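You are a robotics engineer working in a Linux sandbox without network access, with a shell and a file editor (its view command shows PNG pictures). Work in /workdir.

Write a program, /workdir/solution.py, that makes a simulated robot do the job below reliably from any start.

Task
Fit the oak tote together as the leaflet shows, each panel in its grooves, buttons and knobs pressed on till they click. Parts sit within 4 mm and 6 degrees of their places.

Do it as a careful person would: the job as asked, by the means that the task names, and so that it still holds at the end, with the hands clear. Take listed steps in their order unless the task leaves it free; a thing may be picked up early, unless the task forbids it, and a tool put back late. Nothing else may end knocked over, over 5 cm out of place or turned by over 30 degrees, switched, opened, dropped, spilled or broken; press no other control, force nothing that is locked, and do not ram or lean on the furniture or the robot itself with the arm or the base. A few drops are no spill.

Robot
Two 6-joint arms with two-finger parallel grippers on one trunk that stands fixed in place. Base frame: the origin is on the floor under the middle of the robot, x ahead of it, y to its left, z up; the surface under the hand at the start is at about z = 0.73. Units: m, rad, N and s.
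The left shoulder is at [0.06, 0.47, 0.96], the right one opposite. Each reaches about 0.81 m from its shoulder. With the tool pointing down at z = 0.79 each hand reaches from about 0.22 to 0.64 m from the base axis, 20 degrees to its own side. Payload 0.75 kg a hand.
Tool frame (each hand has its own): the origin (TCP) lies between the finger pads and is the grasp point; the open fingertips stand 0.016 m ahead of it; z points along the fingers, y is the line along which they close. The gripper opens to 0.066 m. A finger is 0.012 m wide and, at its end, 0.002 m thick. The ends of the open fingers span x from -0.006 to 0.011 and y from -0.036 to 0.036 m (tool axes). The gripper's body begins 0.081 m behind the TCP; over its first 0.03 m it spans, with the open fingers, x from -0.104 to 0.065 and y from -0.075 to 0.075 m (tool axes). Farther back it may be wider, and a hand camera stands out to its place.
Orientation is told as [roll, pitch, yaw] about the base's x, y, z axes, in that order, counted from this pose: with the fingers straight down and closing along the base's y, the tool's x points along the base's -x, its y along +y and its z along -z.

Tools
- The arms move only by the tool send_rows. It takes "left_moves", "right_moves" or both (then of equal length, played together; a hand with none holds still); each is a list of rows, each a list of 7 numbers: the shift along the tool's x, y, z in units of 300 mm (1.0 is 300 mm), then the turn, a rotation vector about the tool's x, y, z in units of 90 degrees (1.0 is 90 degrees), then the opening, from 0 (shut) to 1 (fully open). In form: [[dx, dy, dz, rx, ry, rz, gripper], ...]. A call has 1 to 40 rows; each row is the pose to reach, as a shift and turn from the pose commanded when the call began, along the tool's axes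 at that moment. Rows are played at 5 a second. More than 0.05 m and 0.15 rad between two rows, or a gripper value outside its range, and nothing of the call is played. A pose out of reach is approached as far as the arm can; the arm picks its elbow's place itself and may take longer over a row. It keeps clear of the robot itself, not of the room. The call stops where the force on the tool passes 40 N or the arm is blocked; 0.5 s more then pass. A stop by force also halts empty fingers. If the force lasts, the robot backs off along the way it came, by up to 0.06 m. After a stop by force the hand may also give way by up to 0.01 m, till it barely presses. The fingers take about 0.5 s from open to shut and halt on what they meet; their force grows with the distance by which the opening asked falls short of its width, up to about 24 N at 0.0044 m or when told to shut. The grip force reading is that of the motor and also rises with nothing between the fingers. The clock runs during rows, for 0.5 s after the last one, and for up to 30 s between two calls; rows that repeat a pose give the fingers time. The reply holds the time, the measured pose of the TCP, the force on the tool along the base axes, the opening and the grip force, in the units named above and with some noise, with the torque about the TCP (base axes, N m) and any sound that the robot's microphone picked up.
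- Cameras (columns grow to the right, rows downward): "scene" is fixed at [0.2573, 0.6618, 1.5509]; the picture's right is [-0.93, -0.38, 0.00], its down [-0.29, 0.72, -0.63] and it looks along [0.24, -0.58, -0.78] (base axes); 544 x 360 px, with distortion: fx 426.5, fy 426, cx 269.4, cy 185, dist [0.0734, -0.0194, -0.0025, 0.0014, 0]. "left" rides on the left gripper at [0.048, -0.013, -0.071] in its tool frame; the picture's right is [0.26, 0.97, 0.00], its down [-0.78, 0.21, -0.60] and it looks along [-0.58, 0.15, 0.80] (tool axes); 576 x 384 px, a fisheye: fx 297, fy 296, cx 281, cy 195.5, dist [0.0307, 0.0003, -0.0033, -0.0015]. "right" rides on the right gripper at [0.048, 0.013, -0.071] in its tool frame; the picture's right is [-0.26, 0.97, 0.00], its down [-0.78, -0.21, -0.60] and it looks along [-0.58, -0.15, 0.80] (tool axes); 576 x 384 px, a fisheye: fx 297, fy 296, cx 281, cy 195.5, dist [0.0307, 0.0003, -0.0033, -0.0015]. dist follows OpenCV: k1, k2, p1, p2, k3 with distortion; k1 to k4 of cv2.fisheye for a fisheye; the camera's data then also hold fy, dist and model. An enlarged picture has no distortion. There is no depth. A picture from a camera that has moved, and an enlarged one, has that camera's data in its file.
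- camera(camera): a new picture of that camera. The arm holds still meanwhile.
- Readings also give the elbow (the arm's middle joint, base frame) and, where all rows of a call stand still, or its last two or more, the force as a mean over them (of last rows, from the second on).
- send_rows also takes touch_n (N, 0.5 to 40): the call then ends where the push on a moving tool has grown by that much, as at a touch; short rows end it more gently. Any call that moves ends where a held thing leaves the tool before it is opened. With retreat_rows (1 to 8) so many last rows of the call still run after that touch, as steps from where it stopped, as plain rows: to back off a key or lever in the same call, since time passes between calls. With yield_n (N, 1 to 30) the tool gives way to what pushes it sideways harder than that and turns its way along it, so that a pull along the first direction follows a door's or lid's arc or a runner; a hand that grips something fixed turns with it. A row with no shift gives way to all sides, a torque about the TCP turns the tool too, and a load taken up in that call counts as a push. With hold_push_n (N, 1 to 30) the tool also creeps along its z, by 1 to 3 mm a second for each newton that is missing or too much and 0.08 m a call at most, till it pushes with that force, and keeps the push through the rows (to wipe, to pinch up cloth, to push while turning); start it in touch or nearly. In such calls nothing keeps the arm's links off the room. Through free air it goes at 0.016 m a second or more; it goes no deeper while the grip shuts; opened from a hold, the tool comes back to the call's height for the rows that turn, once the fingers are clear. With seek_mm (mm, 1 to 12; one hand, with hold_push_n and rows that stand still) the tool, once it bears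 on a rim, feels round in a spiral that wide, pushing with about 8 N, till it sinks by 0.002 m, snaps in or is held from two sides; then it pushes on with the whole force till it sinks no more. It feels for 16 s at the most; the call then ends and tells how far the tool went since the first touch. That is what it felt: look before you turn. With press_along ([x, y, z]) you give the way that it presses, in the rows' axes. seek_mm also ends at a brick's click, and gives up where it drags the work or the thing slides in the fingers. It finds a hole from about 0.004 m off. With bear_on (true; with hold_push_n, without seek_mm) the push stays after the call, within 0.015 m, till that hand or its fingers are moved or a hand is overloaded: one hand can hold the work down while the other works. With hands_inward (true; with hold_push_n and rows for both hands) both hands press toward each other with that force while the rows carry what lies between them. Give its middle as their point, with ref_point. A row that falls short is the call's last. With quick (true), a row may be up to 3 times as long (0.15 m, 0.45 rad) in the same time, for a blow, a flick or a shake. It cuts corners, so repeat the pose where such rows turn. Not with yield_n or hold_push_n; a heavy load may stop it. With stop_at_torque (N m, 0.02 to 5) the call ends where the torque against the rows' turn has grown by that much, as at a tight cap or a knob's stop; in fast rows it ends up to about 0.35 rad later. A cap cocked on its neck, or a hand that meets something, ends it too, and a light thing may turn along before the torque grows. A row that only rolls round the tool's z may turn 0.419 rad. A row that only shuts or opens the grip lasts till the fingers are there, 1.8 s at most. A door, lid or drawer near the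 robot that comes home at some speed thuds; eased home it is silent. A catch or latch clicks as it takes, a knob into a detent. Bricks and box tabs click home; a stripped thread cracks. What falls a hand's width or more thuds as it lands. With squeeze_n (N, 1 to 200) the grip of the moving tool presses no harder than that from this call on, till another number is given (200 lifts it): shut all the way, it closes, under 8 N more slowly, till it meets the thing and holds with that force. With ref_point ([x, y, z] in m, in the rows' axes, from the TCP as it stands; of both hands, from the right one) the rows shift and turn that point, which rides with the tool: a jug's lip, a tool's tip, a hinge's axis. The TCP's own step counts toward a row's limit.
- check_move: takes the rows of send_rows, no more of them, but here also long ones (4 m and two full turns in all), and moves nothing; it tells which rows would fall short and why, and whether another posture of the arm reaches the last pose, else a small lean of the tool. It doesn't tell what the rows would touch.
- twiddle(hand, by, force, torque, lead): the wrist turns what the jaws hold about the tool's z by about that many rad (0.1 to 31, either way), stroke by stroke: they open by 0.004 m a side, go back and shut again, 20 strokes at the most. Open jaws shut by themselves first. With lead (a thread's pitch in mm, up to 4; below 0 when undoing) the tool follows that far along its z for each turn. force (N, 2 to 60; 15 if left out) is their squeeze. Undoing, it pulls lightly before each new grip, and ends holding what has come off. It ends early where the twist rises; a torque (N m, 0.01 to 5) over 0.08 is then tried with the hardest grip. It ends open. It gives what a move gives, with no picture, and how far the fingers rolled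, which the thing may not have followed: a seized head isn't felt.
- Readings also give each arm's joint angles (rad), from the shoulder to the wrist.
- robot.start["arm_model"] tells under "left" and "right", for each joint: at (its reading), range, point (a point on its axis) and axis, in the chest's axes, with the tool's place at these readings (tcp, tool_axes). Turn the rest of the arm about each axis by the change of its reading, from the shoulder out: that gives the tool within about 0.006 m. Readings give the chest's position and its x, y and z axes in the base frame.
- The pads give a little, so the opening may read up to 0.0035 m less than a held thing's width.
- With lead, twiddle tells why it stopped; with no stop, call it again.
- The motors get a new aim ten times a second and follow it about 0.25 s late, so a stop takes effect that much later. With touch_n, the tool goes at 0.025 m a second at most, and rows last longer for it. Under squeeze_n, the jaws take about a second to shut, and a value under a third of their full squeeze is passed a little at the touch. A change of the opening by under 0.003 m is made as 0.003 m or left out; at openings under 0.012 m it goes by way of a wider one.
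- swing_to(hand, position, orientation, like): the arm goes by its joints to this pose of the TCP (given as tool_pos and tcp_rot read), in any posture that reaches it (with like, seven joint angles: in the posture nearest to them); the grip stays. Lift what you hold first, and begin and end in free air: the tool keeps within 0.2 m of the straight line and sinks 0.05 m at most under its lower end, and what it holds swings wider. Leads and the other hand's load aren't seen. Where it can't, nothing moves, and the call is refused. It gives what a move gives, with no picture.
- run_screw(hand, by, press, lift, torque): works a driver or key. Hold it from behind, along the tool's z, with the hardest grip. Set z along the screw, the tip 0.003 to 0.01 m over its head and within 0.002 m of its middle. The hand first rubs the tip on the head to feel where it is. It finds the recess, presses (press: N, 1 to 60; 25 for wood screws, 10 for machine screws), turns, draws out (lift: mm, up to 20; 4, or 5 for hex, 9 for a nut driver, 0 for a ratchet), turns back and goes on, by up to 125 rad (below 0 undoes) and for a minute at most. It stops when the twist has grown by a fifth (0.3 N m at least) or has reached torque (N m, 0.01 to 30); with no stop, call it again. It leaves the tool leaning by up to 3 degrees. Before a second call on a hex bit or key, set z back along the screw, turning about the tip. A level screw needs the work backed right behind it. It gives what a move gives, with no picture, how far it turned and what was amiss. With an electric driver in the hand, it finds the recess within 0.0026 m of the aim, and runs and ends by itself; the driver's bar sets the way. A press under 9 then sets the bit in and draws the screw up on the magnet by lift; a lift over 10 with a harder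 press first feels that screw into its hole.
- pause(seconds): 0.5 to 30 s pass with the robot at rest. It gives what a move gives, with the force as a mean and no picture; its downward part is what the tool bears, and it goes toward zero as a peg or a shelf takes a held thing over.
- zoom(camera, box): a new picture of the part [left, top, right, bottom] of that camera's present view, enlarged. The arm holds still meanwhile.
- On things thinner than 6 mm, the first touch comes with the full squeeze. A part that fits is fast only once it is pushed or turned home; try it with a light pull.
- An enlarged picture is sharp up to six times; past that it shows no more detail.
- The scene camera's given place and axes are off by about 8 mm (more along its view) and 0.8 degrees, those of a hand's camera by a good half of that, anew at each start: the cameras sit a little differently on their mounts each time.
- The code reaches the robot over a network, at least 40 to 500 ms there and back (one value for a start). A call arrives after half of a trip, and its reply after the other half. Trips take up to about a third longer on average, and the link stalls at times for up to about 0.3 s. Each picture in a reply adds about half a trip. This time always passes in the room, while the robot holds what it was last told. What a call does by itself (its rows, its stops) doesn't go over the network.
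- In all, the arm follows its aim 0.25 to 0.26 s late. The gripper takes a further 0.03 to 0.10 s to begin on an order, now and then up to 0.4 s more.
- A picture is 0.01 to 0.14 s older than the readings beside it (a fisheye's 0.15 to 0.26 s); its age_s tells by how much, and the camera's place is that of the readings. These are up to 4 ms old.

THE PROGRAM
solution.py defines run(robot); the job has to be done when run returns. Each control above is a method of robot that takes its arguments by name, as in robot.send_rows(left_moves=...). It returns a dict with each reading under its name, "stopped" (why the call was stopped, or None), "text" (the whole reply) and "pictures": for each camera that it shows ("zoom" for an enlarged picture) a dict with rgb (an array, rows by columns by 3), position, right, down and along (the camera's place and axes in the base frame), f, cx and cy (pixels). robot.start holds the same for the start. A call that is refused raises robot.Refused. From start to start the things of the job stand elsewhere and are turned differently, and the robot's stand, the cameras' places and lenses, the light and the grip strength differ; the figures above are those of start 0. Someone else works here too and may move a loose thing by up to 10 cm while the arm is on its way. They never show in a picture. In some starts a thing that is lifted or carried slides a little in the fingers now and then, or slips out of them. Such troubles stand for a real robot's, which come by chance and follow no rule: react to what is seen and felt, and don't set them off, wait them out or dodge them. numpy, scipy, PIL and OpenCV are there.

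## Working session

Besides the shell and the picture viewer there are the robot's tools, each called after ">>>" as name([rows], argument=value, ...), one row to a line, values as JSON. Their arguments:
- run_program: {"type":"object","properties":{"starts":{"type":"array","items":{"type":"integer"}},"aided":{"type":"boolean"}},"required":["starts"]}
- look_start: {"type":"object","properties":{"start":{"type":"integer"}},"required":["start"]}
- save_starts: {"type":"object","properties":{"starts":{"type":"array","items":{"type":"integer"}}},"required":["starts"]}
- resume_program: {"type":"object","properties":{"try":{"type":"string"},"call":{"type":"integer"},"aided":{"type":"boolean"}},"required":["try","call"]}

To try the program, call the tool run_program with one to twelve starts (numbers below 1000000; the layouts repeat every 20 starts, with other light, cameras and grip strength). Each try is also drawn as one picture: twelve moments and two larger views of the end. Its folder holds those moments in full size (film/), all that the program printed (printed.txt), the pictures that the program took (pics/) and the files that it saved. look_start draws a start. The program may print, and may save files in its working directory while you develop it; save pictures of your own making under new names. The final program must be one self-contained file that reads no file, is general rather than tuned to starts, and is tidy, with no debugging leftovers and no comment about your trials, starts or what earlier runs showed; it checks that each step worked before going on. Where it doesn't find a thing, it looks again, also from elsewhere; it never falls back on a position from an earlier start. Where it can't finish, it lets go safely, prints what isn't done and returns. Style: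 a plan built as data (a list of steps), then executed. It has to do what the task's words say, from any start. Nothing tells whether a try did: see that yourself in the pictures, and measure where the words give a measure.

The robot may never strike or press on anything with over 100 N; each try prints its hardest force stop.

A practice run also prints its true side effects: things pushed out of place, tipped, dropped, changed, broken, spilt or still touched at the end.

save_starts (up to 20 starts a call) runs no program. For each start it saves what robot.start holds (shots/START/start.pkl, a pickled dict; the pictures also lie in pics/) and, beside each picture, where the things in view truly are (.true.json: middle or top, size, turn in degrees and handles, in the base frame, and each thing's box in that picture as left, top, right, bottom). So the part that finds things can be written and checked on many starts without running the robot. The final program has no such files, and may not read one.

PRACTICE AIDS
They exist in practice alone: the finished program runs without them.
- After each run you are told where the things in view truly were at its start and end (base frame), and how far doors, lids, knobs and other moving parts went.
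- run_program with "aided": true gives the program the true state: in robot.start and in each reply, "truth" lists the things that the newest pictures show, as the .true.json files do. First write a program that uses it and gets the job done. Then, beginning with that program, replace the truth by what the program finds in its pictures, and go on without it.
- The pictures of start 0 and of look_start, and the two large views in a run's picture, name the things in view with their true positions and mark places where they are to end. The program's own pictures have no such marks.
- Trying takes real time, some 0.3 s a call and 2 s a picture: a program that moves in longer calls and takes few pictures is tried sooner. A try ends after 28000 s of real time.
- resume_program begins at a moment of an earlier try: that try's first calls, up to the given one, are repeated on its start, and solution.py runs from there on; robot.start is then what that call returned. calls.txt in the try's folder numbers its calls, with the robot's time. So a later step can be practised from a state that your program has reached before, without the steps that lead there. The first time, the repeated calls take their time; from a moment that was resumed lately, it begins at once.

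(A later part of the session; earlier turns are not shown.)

```bash
cd /workdir && ls -la . src && wc -l src/*.py
```

```text
.:
total 272
drwxr-xr-x 10 agent agent   4096 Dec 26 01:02 .
drwxr-xr-x 22 root  root    4096 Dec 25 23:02 ..
drwxr-xr-x  2 agent agent   4096 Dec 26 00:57 __pycache__
-rw-r--r--  1 agent agent   6977 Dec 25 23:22 ba.py
-rw-r--r--  1 agent agent     30 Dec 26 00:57 cfg.json
-rw-r--r--  1 agent agent   1067 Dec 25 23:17 dev.py
-rw-r--r--  1 agent agent    310 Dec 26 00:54 e1.py
-rw-r--r--  1 agent agent    109 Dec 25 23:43 load.py
-rwxr-xr-x  1 agent agent    101 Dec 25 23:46 mk.sh
-rwxr-xr-x  1 agent agent    107 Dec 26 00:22 o.sh
-rw-r--r--  1 agent agent    754 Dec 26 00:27 off.py
drwxr-xr-x  3 agent agent   4096 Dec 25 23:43 old
drwxr-xr-x  2 agent agent   4096 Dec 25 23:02 pics
-rwxr-xr-x  1 agent agent    516 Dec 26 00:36 rs.sh
drwxr-xr-x 38 agent agent   4096 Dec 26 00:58 runs
drwxr-xr-x 22 agent agent   4096 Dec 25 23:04 shots
-rw-r--r--  1 agent agent 103507 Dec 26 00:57 solution.py
drwxr-xr-x  2 agent agent   4096 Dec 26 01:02 src
drwxr-xr-x  3 agent agent   4096 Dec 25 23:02 start0
-rw-r--r--  1 agent agent    368 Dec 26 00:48 t_b1.py
-rw-r--r--  1 agent agent   2074 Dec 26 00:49 t_b2.py
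-rw-r--r--  1 agent agent   1457 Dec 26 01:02 t_d1.py
-rw-r--r--  1 agent agent   1275 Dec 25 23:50 t_feas.py
-rw-r--r--  1 agent agent   1408 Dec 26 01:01 t_l.py
-rw-r--r--  1 agent agent    535 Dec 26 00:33 t_p1.py
-rw-r--r--  1 agent agent    450 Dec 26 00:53 t_s.py
-rw-r--r--  1 agent agent    115 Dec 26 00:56 t_v.py
-rw-r--r--  1 agent agent    146 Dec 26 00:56 t_v2.py
drwxr-xr-x  2 agent agent   4096 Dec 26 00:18 tmp
-rw-r--r--  1 agent agent    445 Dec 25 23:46 vs.py
-rw-r--r--  1 agent agent   2537 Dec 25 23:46 x_cal.py
-rw-r--r--  1 agent agent    952 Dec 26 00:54 x_com.py
-rw-r--r--  1 agent agent   2753 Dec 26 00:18 x_dbg.py
-rw-r--r--  1 agent agent   1990 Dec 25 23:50 x_e1.py
-rw-r--r--  1 agent agent   2921 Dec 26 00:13 x_e2.py
-rw-r--r--  1 agent agent   2714 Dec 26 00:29 x_hooks.py
-rw-r--r--  1 agent agent    571 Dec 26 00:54 x_run.py
-rw-r--r--  1 agent agent  13197 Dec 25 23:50 x_truth.py

src:
total 120
drwxr-xr-x  2 agent agent  4096 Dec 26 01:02 .
drwxr-xr-x 10 agent agent  4096 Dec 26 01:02 ..
-rw-r--r--  1 agent agent  6208 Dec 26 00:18 a_geom.py
-rw-r--r--  1 agent agent  5734 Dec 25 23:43 b_kin.py
-rw-r--r--  1 agent agent 13610 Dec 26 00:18 c_fit.py
-rw-r--r--  1 agent agent  6380 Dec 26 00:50 d_kit.py
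-rw-r--r--  1 agent agent 12166 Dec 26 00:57 e_arm.py
-rw-r--r--  1 agent agent  8950 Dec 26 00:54 f_room.py
-rw-r--r--  1 agent agent  4917 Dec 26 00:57 g_find.py
-rw-r--r--  1 agent agent  6358 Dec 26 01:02 g_plan_view.py
-rw-r--r--  1 agent agent  8825 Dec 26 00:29 h_plan.py
-rw-r--r--  1 agent agent  4445 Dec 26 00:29 i_hands.py
-rw-r--r--  1 agent agent 12085 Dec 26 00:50 j_job.py
  191 src/a_geom.py
  112 src/b_kin.py
  279 src/c_fit.py
  143 src/d_kit.py
  239 src/e_arm.py
  161 src/f_room.py
   95 src/g_find.py
  104 src/g_plan_view.py
  160 src/h_plan.py
  106 src/i_hands.py
  222 src/j_job.py
 1812 total
```

```bash
cd /workdir && cat src/a_geom.py src/b_kin.py src/c_fit.py
```

```text
import itertools
import math

import cv2
import numpy as np
from scipy import ndimage
from scipy.linalg import block_diag
from scipy.spatial import ConvexHull
from scipy.spatial.transform import Rotation

# --------------------------------------------------------------------------------------
# Poses (4 x 4 matrices, metres) and cameras
# --------------------------------------------------------------------------------------
EX, EY, EZ = np.eye(3)
MM = 0.001
DEG = math.pi / 180
TOOL_DOWN = np.diag([-1.0, 1.0, -1.0])


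def unit(v):
    v = np.asarray(v, float)
    return v / (np.linalg.norm(v, axis=-1, keepdims=True) + 1e-12)


def norm(v):
    return float(np.linalg.norm(v))


def wrap(angle, period=2 * math.pi):
    return (angle + period / 2) % period - period / 2


def rot(vec):
    return cv2.Rodrigues(np.asarray(vec, float).reshape(3, 1))[0]


def about(axis, angles):
    """Rotations about the x, y or z axis (0, 1, 2) for an array of angles."""
    angles = np.asarray(angles, float)
    R = np.zeros(angles.shape + (3, 3))
    i, j = (axis + 1) % 3, (axis + 2) % 3
    R[..., axis, axis] = 1
    R[..., i, i] = R[..., j, j] = np.cos(angles)
    R[..., j, i] = np.sin(angles)
    R[..., i, j] = -R[..., j, i]
    return R


def rotvec(R):
    return Rotation.from_matrix(R[..., :3, :3]).as_rotvec()


def pose(R=None, p=(0, 0, 0)):
    """A pose, or an array of poses, from rotations and places."""
    R, p = np.eye(3) if R is None else R[..., :3, :3], np.asarray(p, float)
    T = np.zeros(np.broadcast_shapes(R.shape[:-2], p.shape[:-1]) + (4, 4))
    T[..., :3, :3], T[..., :3, 3], T[..., 3, 3] = R, p, 1
    return T


def shift(x=0.0, y=0.0, z=0.0):
    return pose(None, (x, y, z))


def upright(p, yaw=0.0):
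    return pose(about(2, yaw), p)


def moved(T, d):
    return pose(T, T[..., :3, 3] + d)


def inv(T):
    R = np.swapaxes(T[..., :3, :3], -1, -2)
    return pose(R, -(R @ T[..., :3, 3:])[..., 0])


def apply(T, pts):
    return np.asarray(pts, float) @ T[:3, :3].T + T[:3, 3]


def twist(v, pivot=np.zeros(3)):
    """The motion that turns by v[3:] about the pivot and shifts it by v[:3]."""
    R = rot(v[3:])
    return pose(R, v[:3] + pivot - R @ pivot)


def untwist(T, pivot=np.zeros(3)):
    return np.r_[apply(T, pivot) - pivot, rotvec(T)]


def yaw_of(T):
    return math.atan2(T[1, 0], T[0, 0])


def turn_between(A, B):
    return np.arccos(np.clip((np.sum(A[..., :3, :3] * B[..., :3, :3], (-1, -2)) - 1) / 2, -1, 1))


def blend(A, B, s):
    return pose(A[:3, :3] @ rot(s * rotvec(A[:3, :3].T @ B[:3, :3])), (1 - s) * A[:3, 3] + s * B[:3, 3])


def axes_from(z, y):
    """Rotation with the given z axis and a y axis as near to y as it can be."""
    z = unit(z)
    y = unit(y - z * np.dot(y, z))
    return np.column_stack([np.cross(y, z), y, z])


def nearest_rotation(M):
    U, _, Vt = np.linalg.svd(M)
    return U @ Vt


def spread(shifts, turns, axes=np.eye(3)):
    """Covariance of a motion from its standard deviations, in mm and degrees, along the given axes."""
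    A = np.kron(np.eye(2), axes[:3, :3])
    return A @ np.diag(np.r_[np.ones(3) * shifts * MM, np.ones(3) * turns * DEG] ** 2) @ A.T


def lever_to(start, end):
    """Turns a twist about one point into the same twist about another."""
    A = np.eye(6)
    A[:3, 3:] = np.cross(np.eye(3), end - start).T
    return A


def carried(cov, start, end):
    """The covariance of a twist about one point, told about another."""
    A = lever_to(start, end)
    return A @ cov @ A.T


class Picture:
    """One picture with its lens; `told` is the camera's pose as the robot gives it, `T` the corrected one."""

    def __init__(self, data):
        self.rgb = np.ascontiguousarray(data["rgb"])
        self.h, self.w = self.rgb.shape[:2]
        self.f = np.array([data["f"], data.get("fy", data["f"])], float)
        self.c = np.array([data["cx"], data["cy"]], float)
        self.fisheye = np.array(data["dist"], float) if data.get("model") == "fisheye" else None
        self.told = pose(nearest_rotation(np.column_stack([data["right"], data["down"], data["along"]])),
                         data["position"])
        self.T = self.told.copy()
        self.screens = []
        self.tones = None

    def bent(self, t):
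        k, t2 = self.fisheye, t * t
        return 1 + t2 * (k[0] + t2 * (k[1] + t2 * (k[2] + t2 * k[3])))

    def pixels(self, P):
        """Pixels of points given in the camera's frame."""
        P = np.asarray(P, float)
        if self.fisheye is None:
            return P[..., :2] / np.maximum(P[..., 2:], 1e-4) * self.f + self.c
        r = np.hypot(P[..., 0], P[..., 1]) + 1e-12
        t = np.minimum(np.arctan2(r, P[..., 2]), 1.6)
        return P[..., :2] * (t * self.bent(t) / r)[..., None] * self.f + self.c

    def rays(self, uv):
        """Unit directions, in the camera's frame, of pixels."""
        flat = (np.asarray(uv, float) - self.c) / self.f
        if self.fisheye is None:
            return unit(np.concatenate([flat, np.ones(flat.shape[:-1] + (1,))], -1))
        t = d = np.linalg.norm(flat, axis=-1) + 1e-12
        for _ in range(8):
            t = d / self.bent(t)
        return np.concatenate([flat * (np.sin(t) / d)[..., None], np.cos(t)[..., None]], -1)

    def project(self, pts):
        return self.pixels(apply(inv(self.T), pts))

    def on_level(self, uv, z):
        """Where the rays of these pixels meet the level plane at height z."""
        d = self.rays(uv) @ self.T[:3, :3].T
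        return self.T[:3, 3] + d * ((z - self.T[2, 3]) / np.minimum(d[..., 2:], -1e-3))

    def inside(self, uv, margin=0):
        return ((uv[..., 0] >= margin) & (uv[..., 0] <= self.w - 1 - margin)
                & (uv[..., 1] >= margin) & (uv[..., 1] <= self.h - 1 - margin))

    def tone(self):
        """The picture in channels in which an edge counts alike in light and in shade."""
        if self.tones is None:
            v = np.log(cv2.GaussianBlur(self.rgb.astype(np.float32), (0, 0), 0.7) + 20)
            chroma = cv2.GaussianBlur(np.dstack([v[..., 0] - v[..., 2], v[..., 0] - v[..., 1]]), (0, 0), 0.8)
            self.tones = np.dstack([v.mean(2), chroma * np.float32([1.0, 1.2])])
        return self.tones


# --------------------------------------------------------------------------------------
# Kinematics of one arm (waist, shoulder, elbow, ball wrist) and distances between boxes
# --------------------------------------------------------------------------------------
JOINTS = [0, 1, 3, 4, 5, 6]


class Chain:
    """All methods take arrays of postures or poses as well as single ones."""

    def __init__(self, model, chest):
        at = np.array(model["at"])[JOINTS]
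        points = np.array(model["point"])[JOINTS] + chest
        axes = unit(np.array(model["axis"])[JOINTS])
        self.range = np.array(model["range"])[JOINTS]
        self.shoulder = points[1]
        self.upper, self.fore = norm(points[2] - points[1]), norm(points[4] - points[2])
        self.hand = norm(np.array(model["tcp"]) + chest - points[4])
        self.crank = math.asin(np.dot(np.cross(EZ, unit(points[2] - points[1])), axes[1])) - at[1]
        self.sense = float(np.sign(axes[0][2]))

    def frames(self, q):
        """Poses of the forearm (at the elbow) and of the tool, and the six joints' axes."""
        q = np.asarray(q, float)
        R0 = about(2, self.sense * q[..., 0])
        R1 = R0 @ about(1, q[..., 1] + self.crank)
        R2 = R0 @ about(1, q[..., 1] + q[..., 2])
        R3 = R2 @ about(2, self.sense * q[..., 3])
        R4 = R3 @ about(1, q[..., 4])
        R5 = R4 @ about(2, self.sense * q[..., 5])
        elbow = self.shoulder + R1[..., 2] * self.upper
        tcp = elbow + R2[..., 2] * self.fore + R5[..., 2] * self.hand
        axes = [R0[..., 2] * self.sense, R0[..., 1], R0[..., 1], R2[..., 2] * self.sense, R3[..., 1],
                R4[..., 2] * self.sense]
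        return pose(R2, elbow), pose(R5, tcp), np.stack(axes, -2)

    def tool(self, q):
        return self.frames(q)[1]

    def jacobian(self, q):
        """How each joint moves the tool: shift of the TCP and turn, in base axes."""
        fore, tool, axes = self.frames(q)
        wrist = tool[:3, 3] - tool[:3, 2] * self.hand
        points = np.array([self.shoulder, self.shoulder, fore[:3, 3], wrist, wrist, wrist])
        return np.vstack([np.cross(axes, tool[:3, 3] - points).T, axes.T])

    def solve(self, T):
        """Joint angles for tool poses; a pose beyond reach gives a straight elbow."""
        w = T[..., :3, 3] - self.hand * T[..., :3, 2] - self.shoulder
        a, b = self.upper, self.fore
        d = np.clip(np.linalg.norm(w, axis=-1), 0.05, a + b - 1e-9)
        bend = math.pi - np.arccos((a * a + b * b - d * d) / (2 * a * b))
        lean = (np.arctan2(np.hypot(w[..., 0], w[..., 1]), w[..., 2])
                - np.arccos((a * a + d * d - b * b) / (2 * a * d)))
        heading = np.arctan2(w[..., 1], w[..., 0])
        M = np.swapaxes(about(2, heading) @ about(1, lean + bend), -1, -2) @ T[..., :3, :3]
        return np.stack([heading * self.sense, lean - self.crank, bend + self.crank,
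                         np.arctan2(M[..., 1, 2], M[..., 0, 2]) * self.sense, np.arccos(np.clip(M[..., 2, 2], -1, 1)),
                         np.arctan2(M[..., 2, 1], -M[..., 2, 0]) * self.sense], -1)

    def room(self, q):
        """The angle left to the nearest joint limit, straight elbow or straight wrist."""
        limits = np.minimum(q - self.range[:, 0], self.range[:, 1] - q).min(-1) - 0.04
        return np.minimum(limits, np.minimum(q[..., 2] - self.crank - 0.22, q[..., 4] - 0.22))


class Boxes:
    """Oriented boxes: poses T (..., n, 4, 4) and half sizes (n, 3)."""

    def __init__(self, T=np.zeros((0, 4, 4)), half=np.zeros((0, 3))):
        self.T, self.half = T, half

    @staticmethod
    def between(corners):
        """From pairs of lowest and highest corners."""
        corners = np.array(corners, float).reshape(-1, 2, 3)
        return Boxes(pose(None, corners.mean(1)), np.abs(corners[:, 1] - corners[:, 0]) / 2)

    def at(self, T):
        return Boxes(T[..., None, :, :] @ self.T, self.half)

    def __add__(self, other):
        lead = np.broadcast_shapes(self.T.shape[:-3], other.T.shape[:-3])
        return Boxes(np.concatenate([np.broadcast_to(b.T, lead + b.T.shape[-3:]) for b in (self, other)], -3),
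                     np.vstack([self.half, other.half]))

    def bounds(self):
        return self.T[..., :3, 3], (np.abs(self.T[..., :3, :3]) @ self.half[..., None])[..., 0]

    def gap(self, fixed, most=0.03):
        """Least distance (up to `most`) to the fixed boxes, for each placing of these boxes."""
        flat = Boxes(self.T.reshape((-1,) + self.T.shape[-3:]), self.half)
        (c, e), (fc, fe) = flat.bounds(), fixed.bounds()
        out = np.full(len(c), most)
        near = np.ones(c.shape[:2] + (len(fc),), bool)
        for k in range(3):
            near &= np.abs(c[:, :, None, k] - fc[:, k]) < e[:, :, None, k] + (fe[:, k] + most)
        m, i, j = np.nonzero(near)
        if len(m):
            X = inv(fixed.T)[j] @ flat.T[m, i]
            R, t, a, b = X[:, :3, :3], X[:, :3, 3], fixed.half[j], self.half[i]
            Q = np.abs(R)
            best = np.maximum((np.abs(t) - a - np.einsum("nij,nj->ni", Q, b)).max(1),
                              (np.abs(np.einsum("nij,ni->nj", R, t)) - b - np.einsum("nij,ni->nj", Q, a)).max(1))
            nxt, prv = [1, 2, 0], [2, 0, 1]
            across = (np.abs(t[:, prv, None] * R[:, nxt] - t[:, nxt, None] * R[:, prv])
                      - a[:, nxt, None] * Q[:, prv] - a[:, prv, None] * Q[:, nxt]
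                      - b[:, None, nxt] * Q[:, :, prv] - b[:, None, prv] * Q[:, :, nxt])
            size = np.sqrt(np.maximum(1 - R * R, 1e-9))
            np.minimum.at(out, m, np.maximum(best, np.where(size > 0.05, across / size, -1).max((1, 2))))
        return out.reshape(self.T.shape[:-3])


# --------------------------------------------------------------------------------------
# Shapes, and fitting their edges to pictures
# --------------------------------------------------------------------------------------
class Shape:
    """Edges to be seen, convex pieces that hide what lies behind them, and boxes to keep clear of."""

    def __init__(self, spacing):
        self.spacing = spacing
        self.P, self.D, self.id = np.zeros((0, 3)), np.zeros((0, 3)), np.zeros(0, int)
        self.cores = np.zeros((0, 2, 3))
        self.hulls, self.skins = [], []
        self.bulk = Boxes()
        self.extent = np.zeros((0, 3))

    def add(self, P, D, ids):
        self.P, self.D = np.vstack([self.P, P]), np.vstack([self.D, D])
        self.id = np.r_[self.id, self.id.max(initial=-1) + 1 + ids]
        return self

    def line(self, a, b):
        a, b = np.array(a, float), np.array(b, float)
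        n = max(3, int(norm(b - a) / self.spacing))
        return self.add(a + np.outer((np.arange(n) + 1) / (n + 1), b - a), np.tile(unit(b - a), (n, 1)),
                        np.zeros(n, int))

    def loop(self, corners, z):
        for a, b in zip(corners, corners[1:] + corners[:1]):
            self.line((*a, z), (*b, z))
        return self

    def prism(self, corners, z0, z1):
        for c in corners:
            self.line((*c, z0), (*c, z1))
        return self.loop(corners, z0).loop(corners, z1)

    def ring(self, x, y, z, r):
        n = max(16, int(6.3 * r / self.spacing))
        a = np.arange(n) * 2 * math.pi / n
        return self.add(np.column_stack([x + r * np.cos(a), y + r * np.sin(a), np.full(n, z)]),
                        np.column_stack([-np.sin(a), np.cos(a), 0 * a]), np.arange(n) * 4 // n)

    def hull(self, points):
        planes = ConvexHull(points).equations
        self.hulls.append(planes[np.unique(np.round(planes, 4), axis=0, return_index=True)[1]])
        self.extent = np.vstack([self.extent, points])
        return self

    def lathe(self, profile):
        """A convex body of revolution about the z axis, from (radius, height) pairs."""
        a = np.arange(48) * math.pi / 24
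        skin = np.array([[r * math.cos(t), r * math.sin(t), z] for r, z in profile for t in a])
        self.skins.append(skin)
        return self.hull(skin[::4])

    def core(self, lo, hi):
        self.cores = np.vstack([self.cores, [[lo, hi]]])
        self.extent = np.vstack([self.extent, list(itertools.product(*zip(lo, hi)))])
        return self

    def fill(self, lo, hi):
        self.bulk += Boxes.between([lo, hi])
        return self

    def block(self, lo, hi):
        corners = [(lo[0], lo[1]), (hi[0], lo[1]), (hi[0], hi[1]), (lo[0], hi[1])]
        return self.prism(corners, lo[2], hi[2]).core(lo, hi).fill(lo, hi)

    def edges(self, eye):
        """Points, directions and line numbers of the edges as seen from `eye` (shape's frame)."""
        parts = [(self.P, self.D, self.id)]
        for k, skin in enumerate(self.skins):
            view = axes_from(skin.mean(0) - eye, unit([0.31, 0.57, 0.76]))
            flat = (skin - eye) @ view
            rim = skin[cv2.convexHull((1000 * flat[:, :2] / flat[:, 2:]).astype(np.float32), returnPoints=False)[:, 0]]
            rim = np.vstack([rim, rim[:1]])
            steps = np.diff(rim, axis=0)
            run = np.r_[0, np.cumsum(np.linalg.norm((steps @ view)[:, :2], axis=1))]
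            n = max(24, int(run[-1] / self.spacing))
            at = (np.arange(n) + 0.5) / n * run[-1]
            P = np.column_stack([np.interp(at, run, rim[:, i]) for i in range(3)])
            D = unit(steps[np.searchsorted(run, at) - 1] @ view * [1, 1, 0]) @ view.T
            parts.append((P, D, 500 + 10 * k + np.arange(n) * 8 // n))
        return [np.concatenate(x) for x in zip(*parts)]


def square(x, y, hx, hy=None):
    hy = hx if hy is None else hy
    return [(x - hx, y - hy), (x + hx, y - hy), (x + hx, y + hy), (x - hx, y + hy)]


def hidden(eye, pts, solids, slack=0.4 * MM):
    """Which points are hidden from the eye by these (shape, pose) pairs."""
    out = np.zeros(len(pts), bool)
    for shape, T in solids:
        Ti = inv(T)
        o = apply(Ti, eye)
        d = apply(Ti, pts) - o
        d[np.abs(d) < 1e-9] = 1e-9
        if len(shape.cores):
            t0 = (shape.cores[:, 0] + slack - o)[:, None] / d
            t1 = (shape.cores[:, 1] - slack - o)[:, None] / d
            enter, leave = np.minimum(t0, t1).max(2), np.maximum(t0, t1).min(2)
            out |= ((enter < leave) & (enter < 1) & (leave > 0)).any(0)
        for planes in shape.hulls:
            rate = d @ planes[:, :3].T
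            t = -(planes[:, :3] @ o + planes[:, 3] + slack) / np.where(np.abs(rate) < 1e-12, 1e-12, rate)
            enter, leave = np.where(rate < 0, t, -1).max(1), np.where(rate < 0, 9, t).min(1)
            out |= (enter < leave) & (enter < 1) & (leave > 0)
    return out


def in_view(pic, solids):
    """The solids that may show in the picture."""
    Ti, out = inv(pic.T), []
    for shape, T in solids:
        if len(shape.extent):
            C = apply(Ti @ T, shape.extent)
            uv = pic.pixels(C)
            if (C[:, 2] > 0).any() and (uv.max(0) > 0).all() and (uv.min(0) < (pic.w, pic.h)).all():
                out.append((shape, T))
    return out


def sample(image, uv):
    flat = uv.reshape(len(uv), -1, 2).astype(np.float32)
    out = cv2.remap(image, flat, None, cv2.INTER_LINEAR, borderMode=cv2.BORDER_REPLICATE)
    return out.reshape(uv.shape[:-1] + image.shape[2:])


def edge_points(pic, movers, solids, limit):
    """Visible edge points of the movers: place, pixel, normal in the picture, line number."""
    eye = pic.T[:3, 3]
    parts = []
    for k, (shape, T) in enumerate(movers):
        P, D, ids = shape.edges(apply(inv(T), eye))
        parts.append((apply(T, P), D @ T[:3, :3].T, ids + 1000 * k))
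    P, D, ids = (np.concatenate(x) for x in zip(*parts))
    C = apply(inv(pic.T), P)
    uv = pic.pixels(C)
    step = pic.project(P + D * 1e-4) - uv
    size = np.linalg.norm(step, axis=1) * np.linalg.norm(C, axis=1) / pic.f[0] / 1e-4
    keep = np.flatnonzero((C[:, 2] > 0.015) & pic.inside(uv, 5) & (size > 0.2))
    cells = np.floor(uv[keep] / 3).astype(int) @ [1, 1000] + ids[keep] * 1000000
    keep = keep[np.sort(np.unique(cells, return_index=True)[1])]
    keep = keep[~hidden(eye, P[keep], movers)]
    keep = keep[~hidden(eye, P[keep], solids + [(s, pic.T @ T) for s, T in pic.screens])]
    if len(keep) > limit:
        keep = keep[np.linspace(0, len(keep) - 1, limit).astype(int)]
    tangent = unit(step[keep])
    return P[keep], uv[keep], np.column_stack([-tangent[:, 1], tangent[:, 0]]), ids[keep]


def edge_candidates(pic, uv, normal, reach, most=5):
    """For each point, the offsets along its normal at which an edge crosses, and their strengths."""
    across = np.arange(-reach - 2, reach + 3, dtype=float)
    tangent = np.column_stack([normal[:, 1], -normal[:, 0]])
    grid = (uv[:, None, None] + normal[:, None, None] * across[None, :, None, None]
            + tangent[:, None, None] * np.array([-2.0, 0.0, 2.0])[None, None, :, None])
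    strip = sample(pic.tone(), grid)
    line = strip.mean(2)
    g = np.linalg.norm(line[:, 2:] - line[:, :-2], axis=-1) / 2
    sideways = np.linalg.norm(strip[:, 2:-2, 2] - strip[:, 2:-2, 0], axis=-1) / 4
    slope = g * np.exp(line[:, 1:-1, 0])
    a, b, c, g = slope[:, :-2], slope[:, 1:-1], slope[:, 2:], g[:, 1:-1]
    strength = g ** 2 / (g ** 2 + 0.02 ** 2) * g / (g + 0.02) * g ** 2 / (g ** 2 + 1.5 * sideways ** 2 + 1e-9)
    strength *= (b > a) & (b >= c)
    offset = across[2:-2] + np.clip(0.5 * (a - c) / np.minimum(a - 2 * b + c, -1e-9), -0.5, 0.5)
    best = np.argsort(-strength, axis=1)[:, :most]
    return np.take_along_axis(offset, best, 1), np.take_along_axis(strength, best, 1)


def measure(views, movers, pivot, cov, limit, least):
    """For the visible edge points: how a motion shifts them, and where edges were found beside them."""
    rows = []
    for pic, solids in views:
        P, uv, normal, ids = edge_points(pic, movers, solids, limit)
        if len(P) < 4:
            continue
        slope = np.stack([np.sum((pic.project(P + e * 1e-5) - uv) * normal, 1) for e in np.eye(3)], 1) / 1e-5
        J = np.hstack([slope, np.cross(P - pivot, slope)])
        reach = int(np.clip(2.5 * np.percentile(np.sqrt(np.sum(J @ cov * J, 1)), 90), least, 45))
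        offset, strength = edge_candidates(pic, uv, normal, reach, 3 + reach // 6)
        pad = ((0, 0), (0, 10 - offset.shape[1]))
        rows.append((J, np.pad(offset, pad), np.pad(strength, pad), ids + 100000 * len(rows)))
    if not rows:
        return None
    J, offset, strength, ids = (np.concatenate(x) for x in zip(*rows))
    used = strength.any(0)
    return (J, offset[:, used], strength[:, used], ids) if used.any() else None


def climb(J, offset, strength, weight, starts, widths, pull):
    """Moves many guesses at once uphill on the edge agreement; `pull` is the prior's whitened mean."""
    x = starts.astype(np.float32)
    J, offset, strength = (v.astype(np.float32) for v in (J, offset, strength))
    JJ = (J[:, :, None] * J[:, None, :]).reshape(len(J), 36)
    for width in widths:
        r = offset[None] - (x @ J.T)[..., None]
        w = strength * np.exp(np.maximum(-0.5 / width ** 2 * r * r, -20))
        total = w.sum(2)
        k = weight / (total + 0.15) / width ** 2
        H = ((k * total) @ JJ).reshape(-1, 6, 6).astype(float) + np.eye(6)
        x = (x + np.linalg.solve(H, ((k * (w * r).sum(2)) @ J - (x - pull))[..., None])[..., 0]).astype(np.float32)
    r = offset[None] - (x @ J.T)[..., None]
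    agree = (strength * np.exp(np.maximum(-0.5 / widths[-1] ** 2 * r * r, -20))).max(2)
    return x, H, agree


class Fit:
    """Finds the rigid motion that lays the movers' edges on those in the pictures.

    `cov` is the covariance of that motion (shift, then turn about `pivot`, in base axes).
    `score` is the share of the edges that were found, `support` their amount, `info` the inverse covariance."""

    def __init__(self, pics, movers, solids, pivot, cov, guesses=60, limit=260):
        self.pivot = pivot = np.array(pivot, float)
        self.motion, self.twist, self.info, self.cov = np.eye(4), np.zeros(6), np.zeros((6, 6)), cov
        self.score = self.support = self.surprise = 0.0
        views = [(pic, in_view(pic, solids)) for pic in pics]
        values, vectors = np.linalg.eigh(cov)
        root = vectors * np.sqrt(np.maximum(values, 1e-14))
        total = np.zeros(6)
        for stage in range(3):
            now = twist(total, pivot)
            data = measure(views, [(s, now @ T) for s, T in movers], pivot + total[:3],
                           cov * (1, 0.01, 0)[stage], limit * (1, 2, 2)[stage], (4, 5, 3)[stage])
            if data is None:
                return
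            J, offset, strength, ids = data
            _, index, counts = np.unique(ids, return_inverse=True, return_counts=True)
            weight = (1 / np.sqrt(counts[index])).astype(np.float32)
            J, pull = J @ root, np.linalg.solve(root, -total)
            starts, widths = np.zeros((1, 6)), (1.5, 1.2, 1.0, 1.0) if stage == 1 else (1.0, 0.8, 0.8, 0.8)
            if stage == 0:
                starts = np.random.default_rng(0).normal(size=(guesses, 6)) * np.linspace(0, 1.2, guesses)[:, None]
                widths = np.geomspace(np.clip(0.35 * np.median(np.linalg.norm(J, axis=1)), 1.5, 6), 1.1, 9)
            x, H, agree = climb(J, offset, strength, weight, starts, widths, pull)
            best = int(np.argmax(agree @ weight - 0.25 * np.sum((x - pull) ** 2, 1)))
            step = root @ x[best]
            total = np.r_[total[:3] + step[:3], rotvec(rot(step[3:]) @ rot(total[3:]))]
        unroot = np.linalg.inv(root)
        self.motion, self.twist = twist(total, pivot), total
        self.info = unroot.T @ (H[best] - np.eye(6)) @ unroot
        self.cov = root @ np.linalg.inv(H[best]) @ root.T
        self.support = float(agree[best] @ weight)
        self.score, self.surprise = self.support / float(weight.sum()), norm(unroot @ total)


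class Belief:
    """A joint Gaussian over named small motions about one pivot, narrowed picture by picture."""

    def __init__(self, pivot, priors):
        self.pivot, self.names = pivot, list(priors)
        self.mean, self.cov = np.zeros(6 * len(priors)), block_diag(*priors.values())

    def sum_of(self, names):
        return np.kron([[float(name in names) for name in self.names]], np.eye(6))

    def motion(self, *names):
        return twist(self.sum_of(names) @ self.mean, self.pivot)

    def doubt(self, *names):
        return self.sum_of(names) @ self.cov @ self.sum_of(names).T

    def observe(self, pic, movers, names, solids, least=0.3):
        """Fits the movers, which the named motions together displace, and takes a good fit in."""
        now = self.motion(*names)
        movers = [(shape, now @ T) for shape, T in movers]
        middle = np.mean([apply(T, shape.extent.mean(0)) for shape, T in movers], 0)
        blur = spread((0.1, 0.1, 0.8), 0.15, axes_from(middle - pic.T[:3, 3], pic.T[:3, 1]))
        before = self.doubt(*names) + carried(blur, middle, self.pivot)
        found = Fit([pic], movers, solids, self.pivot, before)
        if found.score > least and found.support > 3:
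            gain = self.cov @ self.sum_of(names).T @ np.linalg.inv(before)
            self.mean = self.mean + gain @ found.twist
            self.cov = self.cov + gain @ (found.cov - before) @ gain.T
        return found
```

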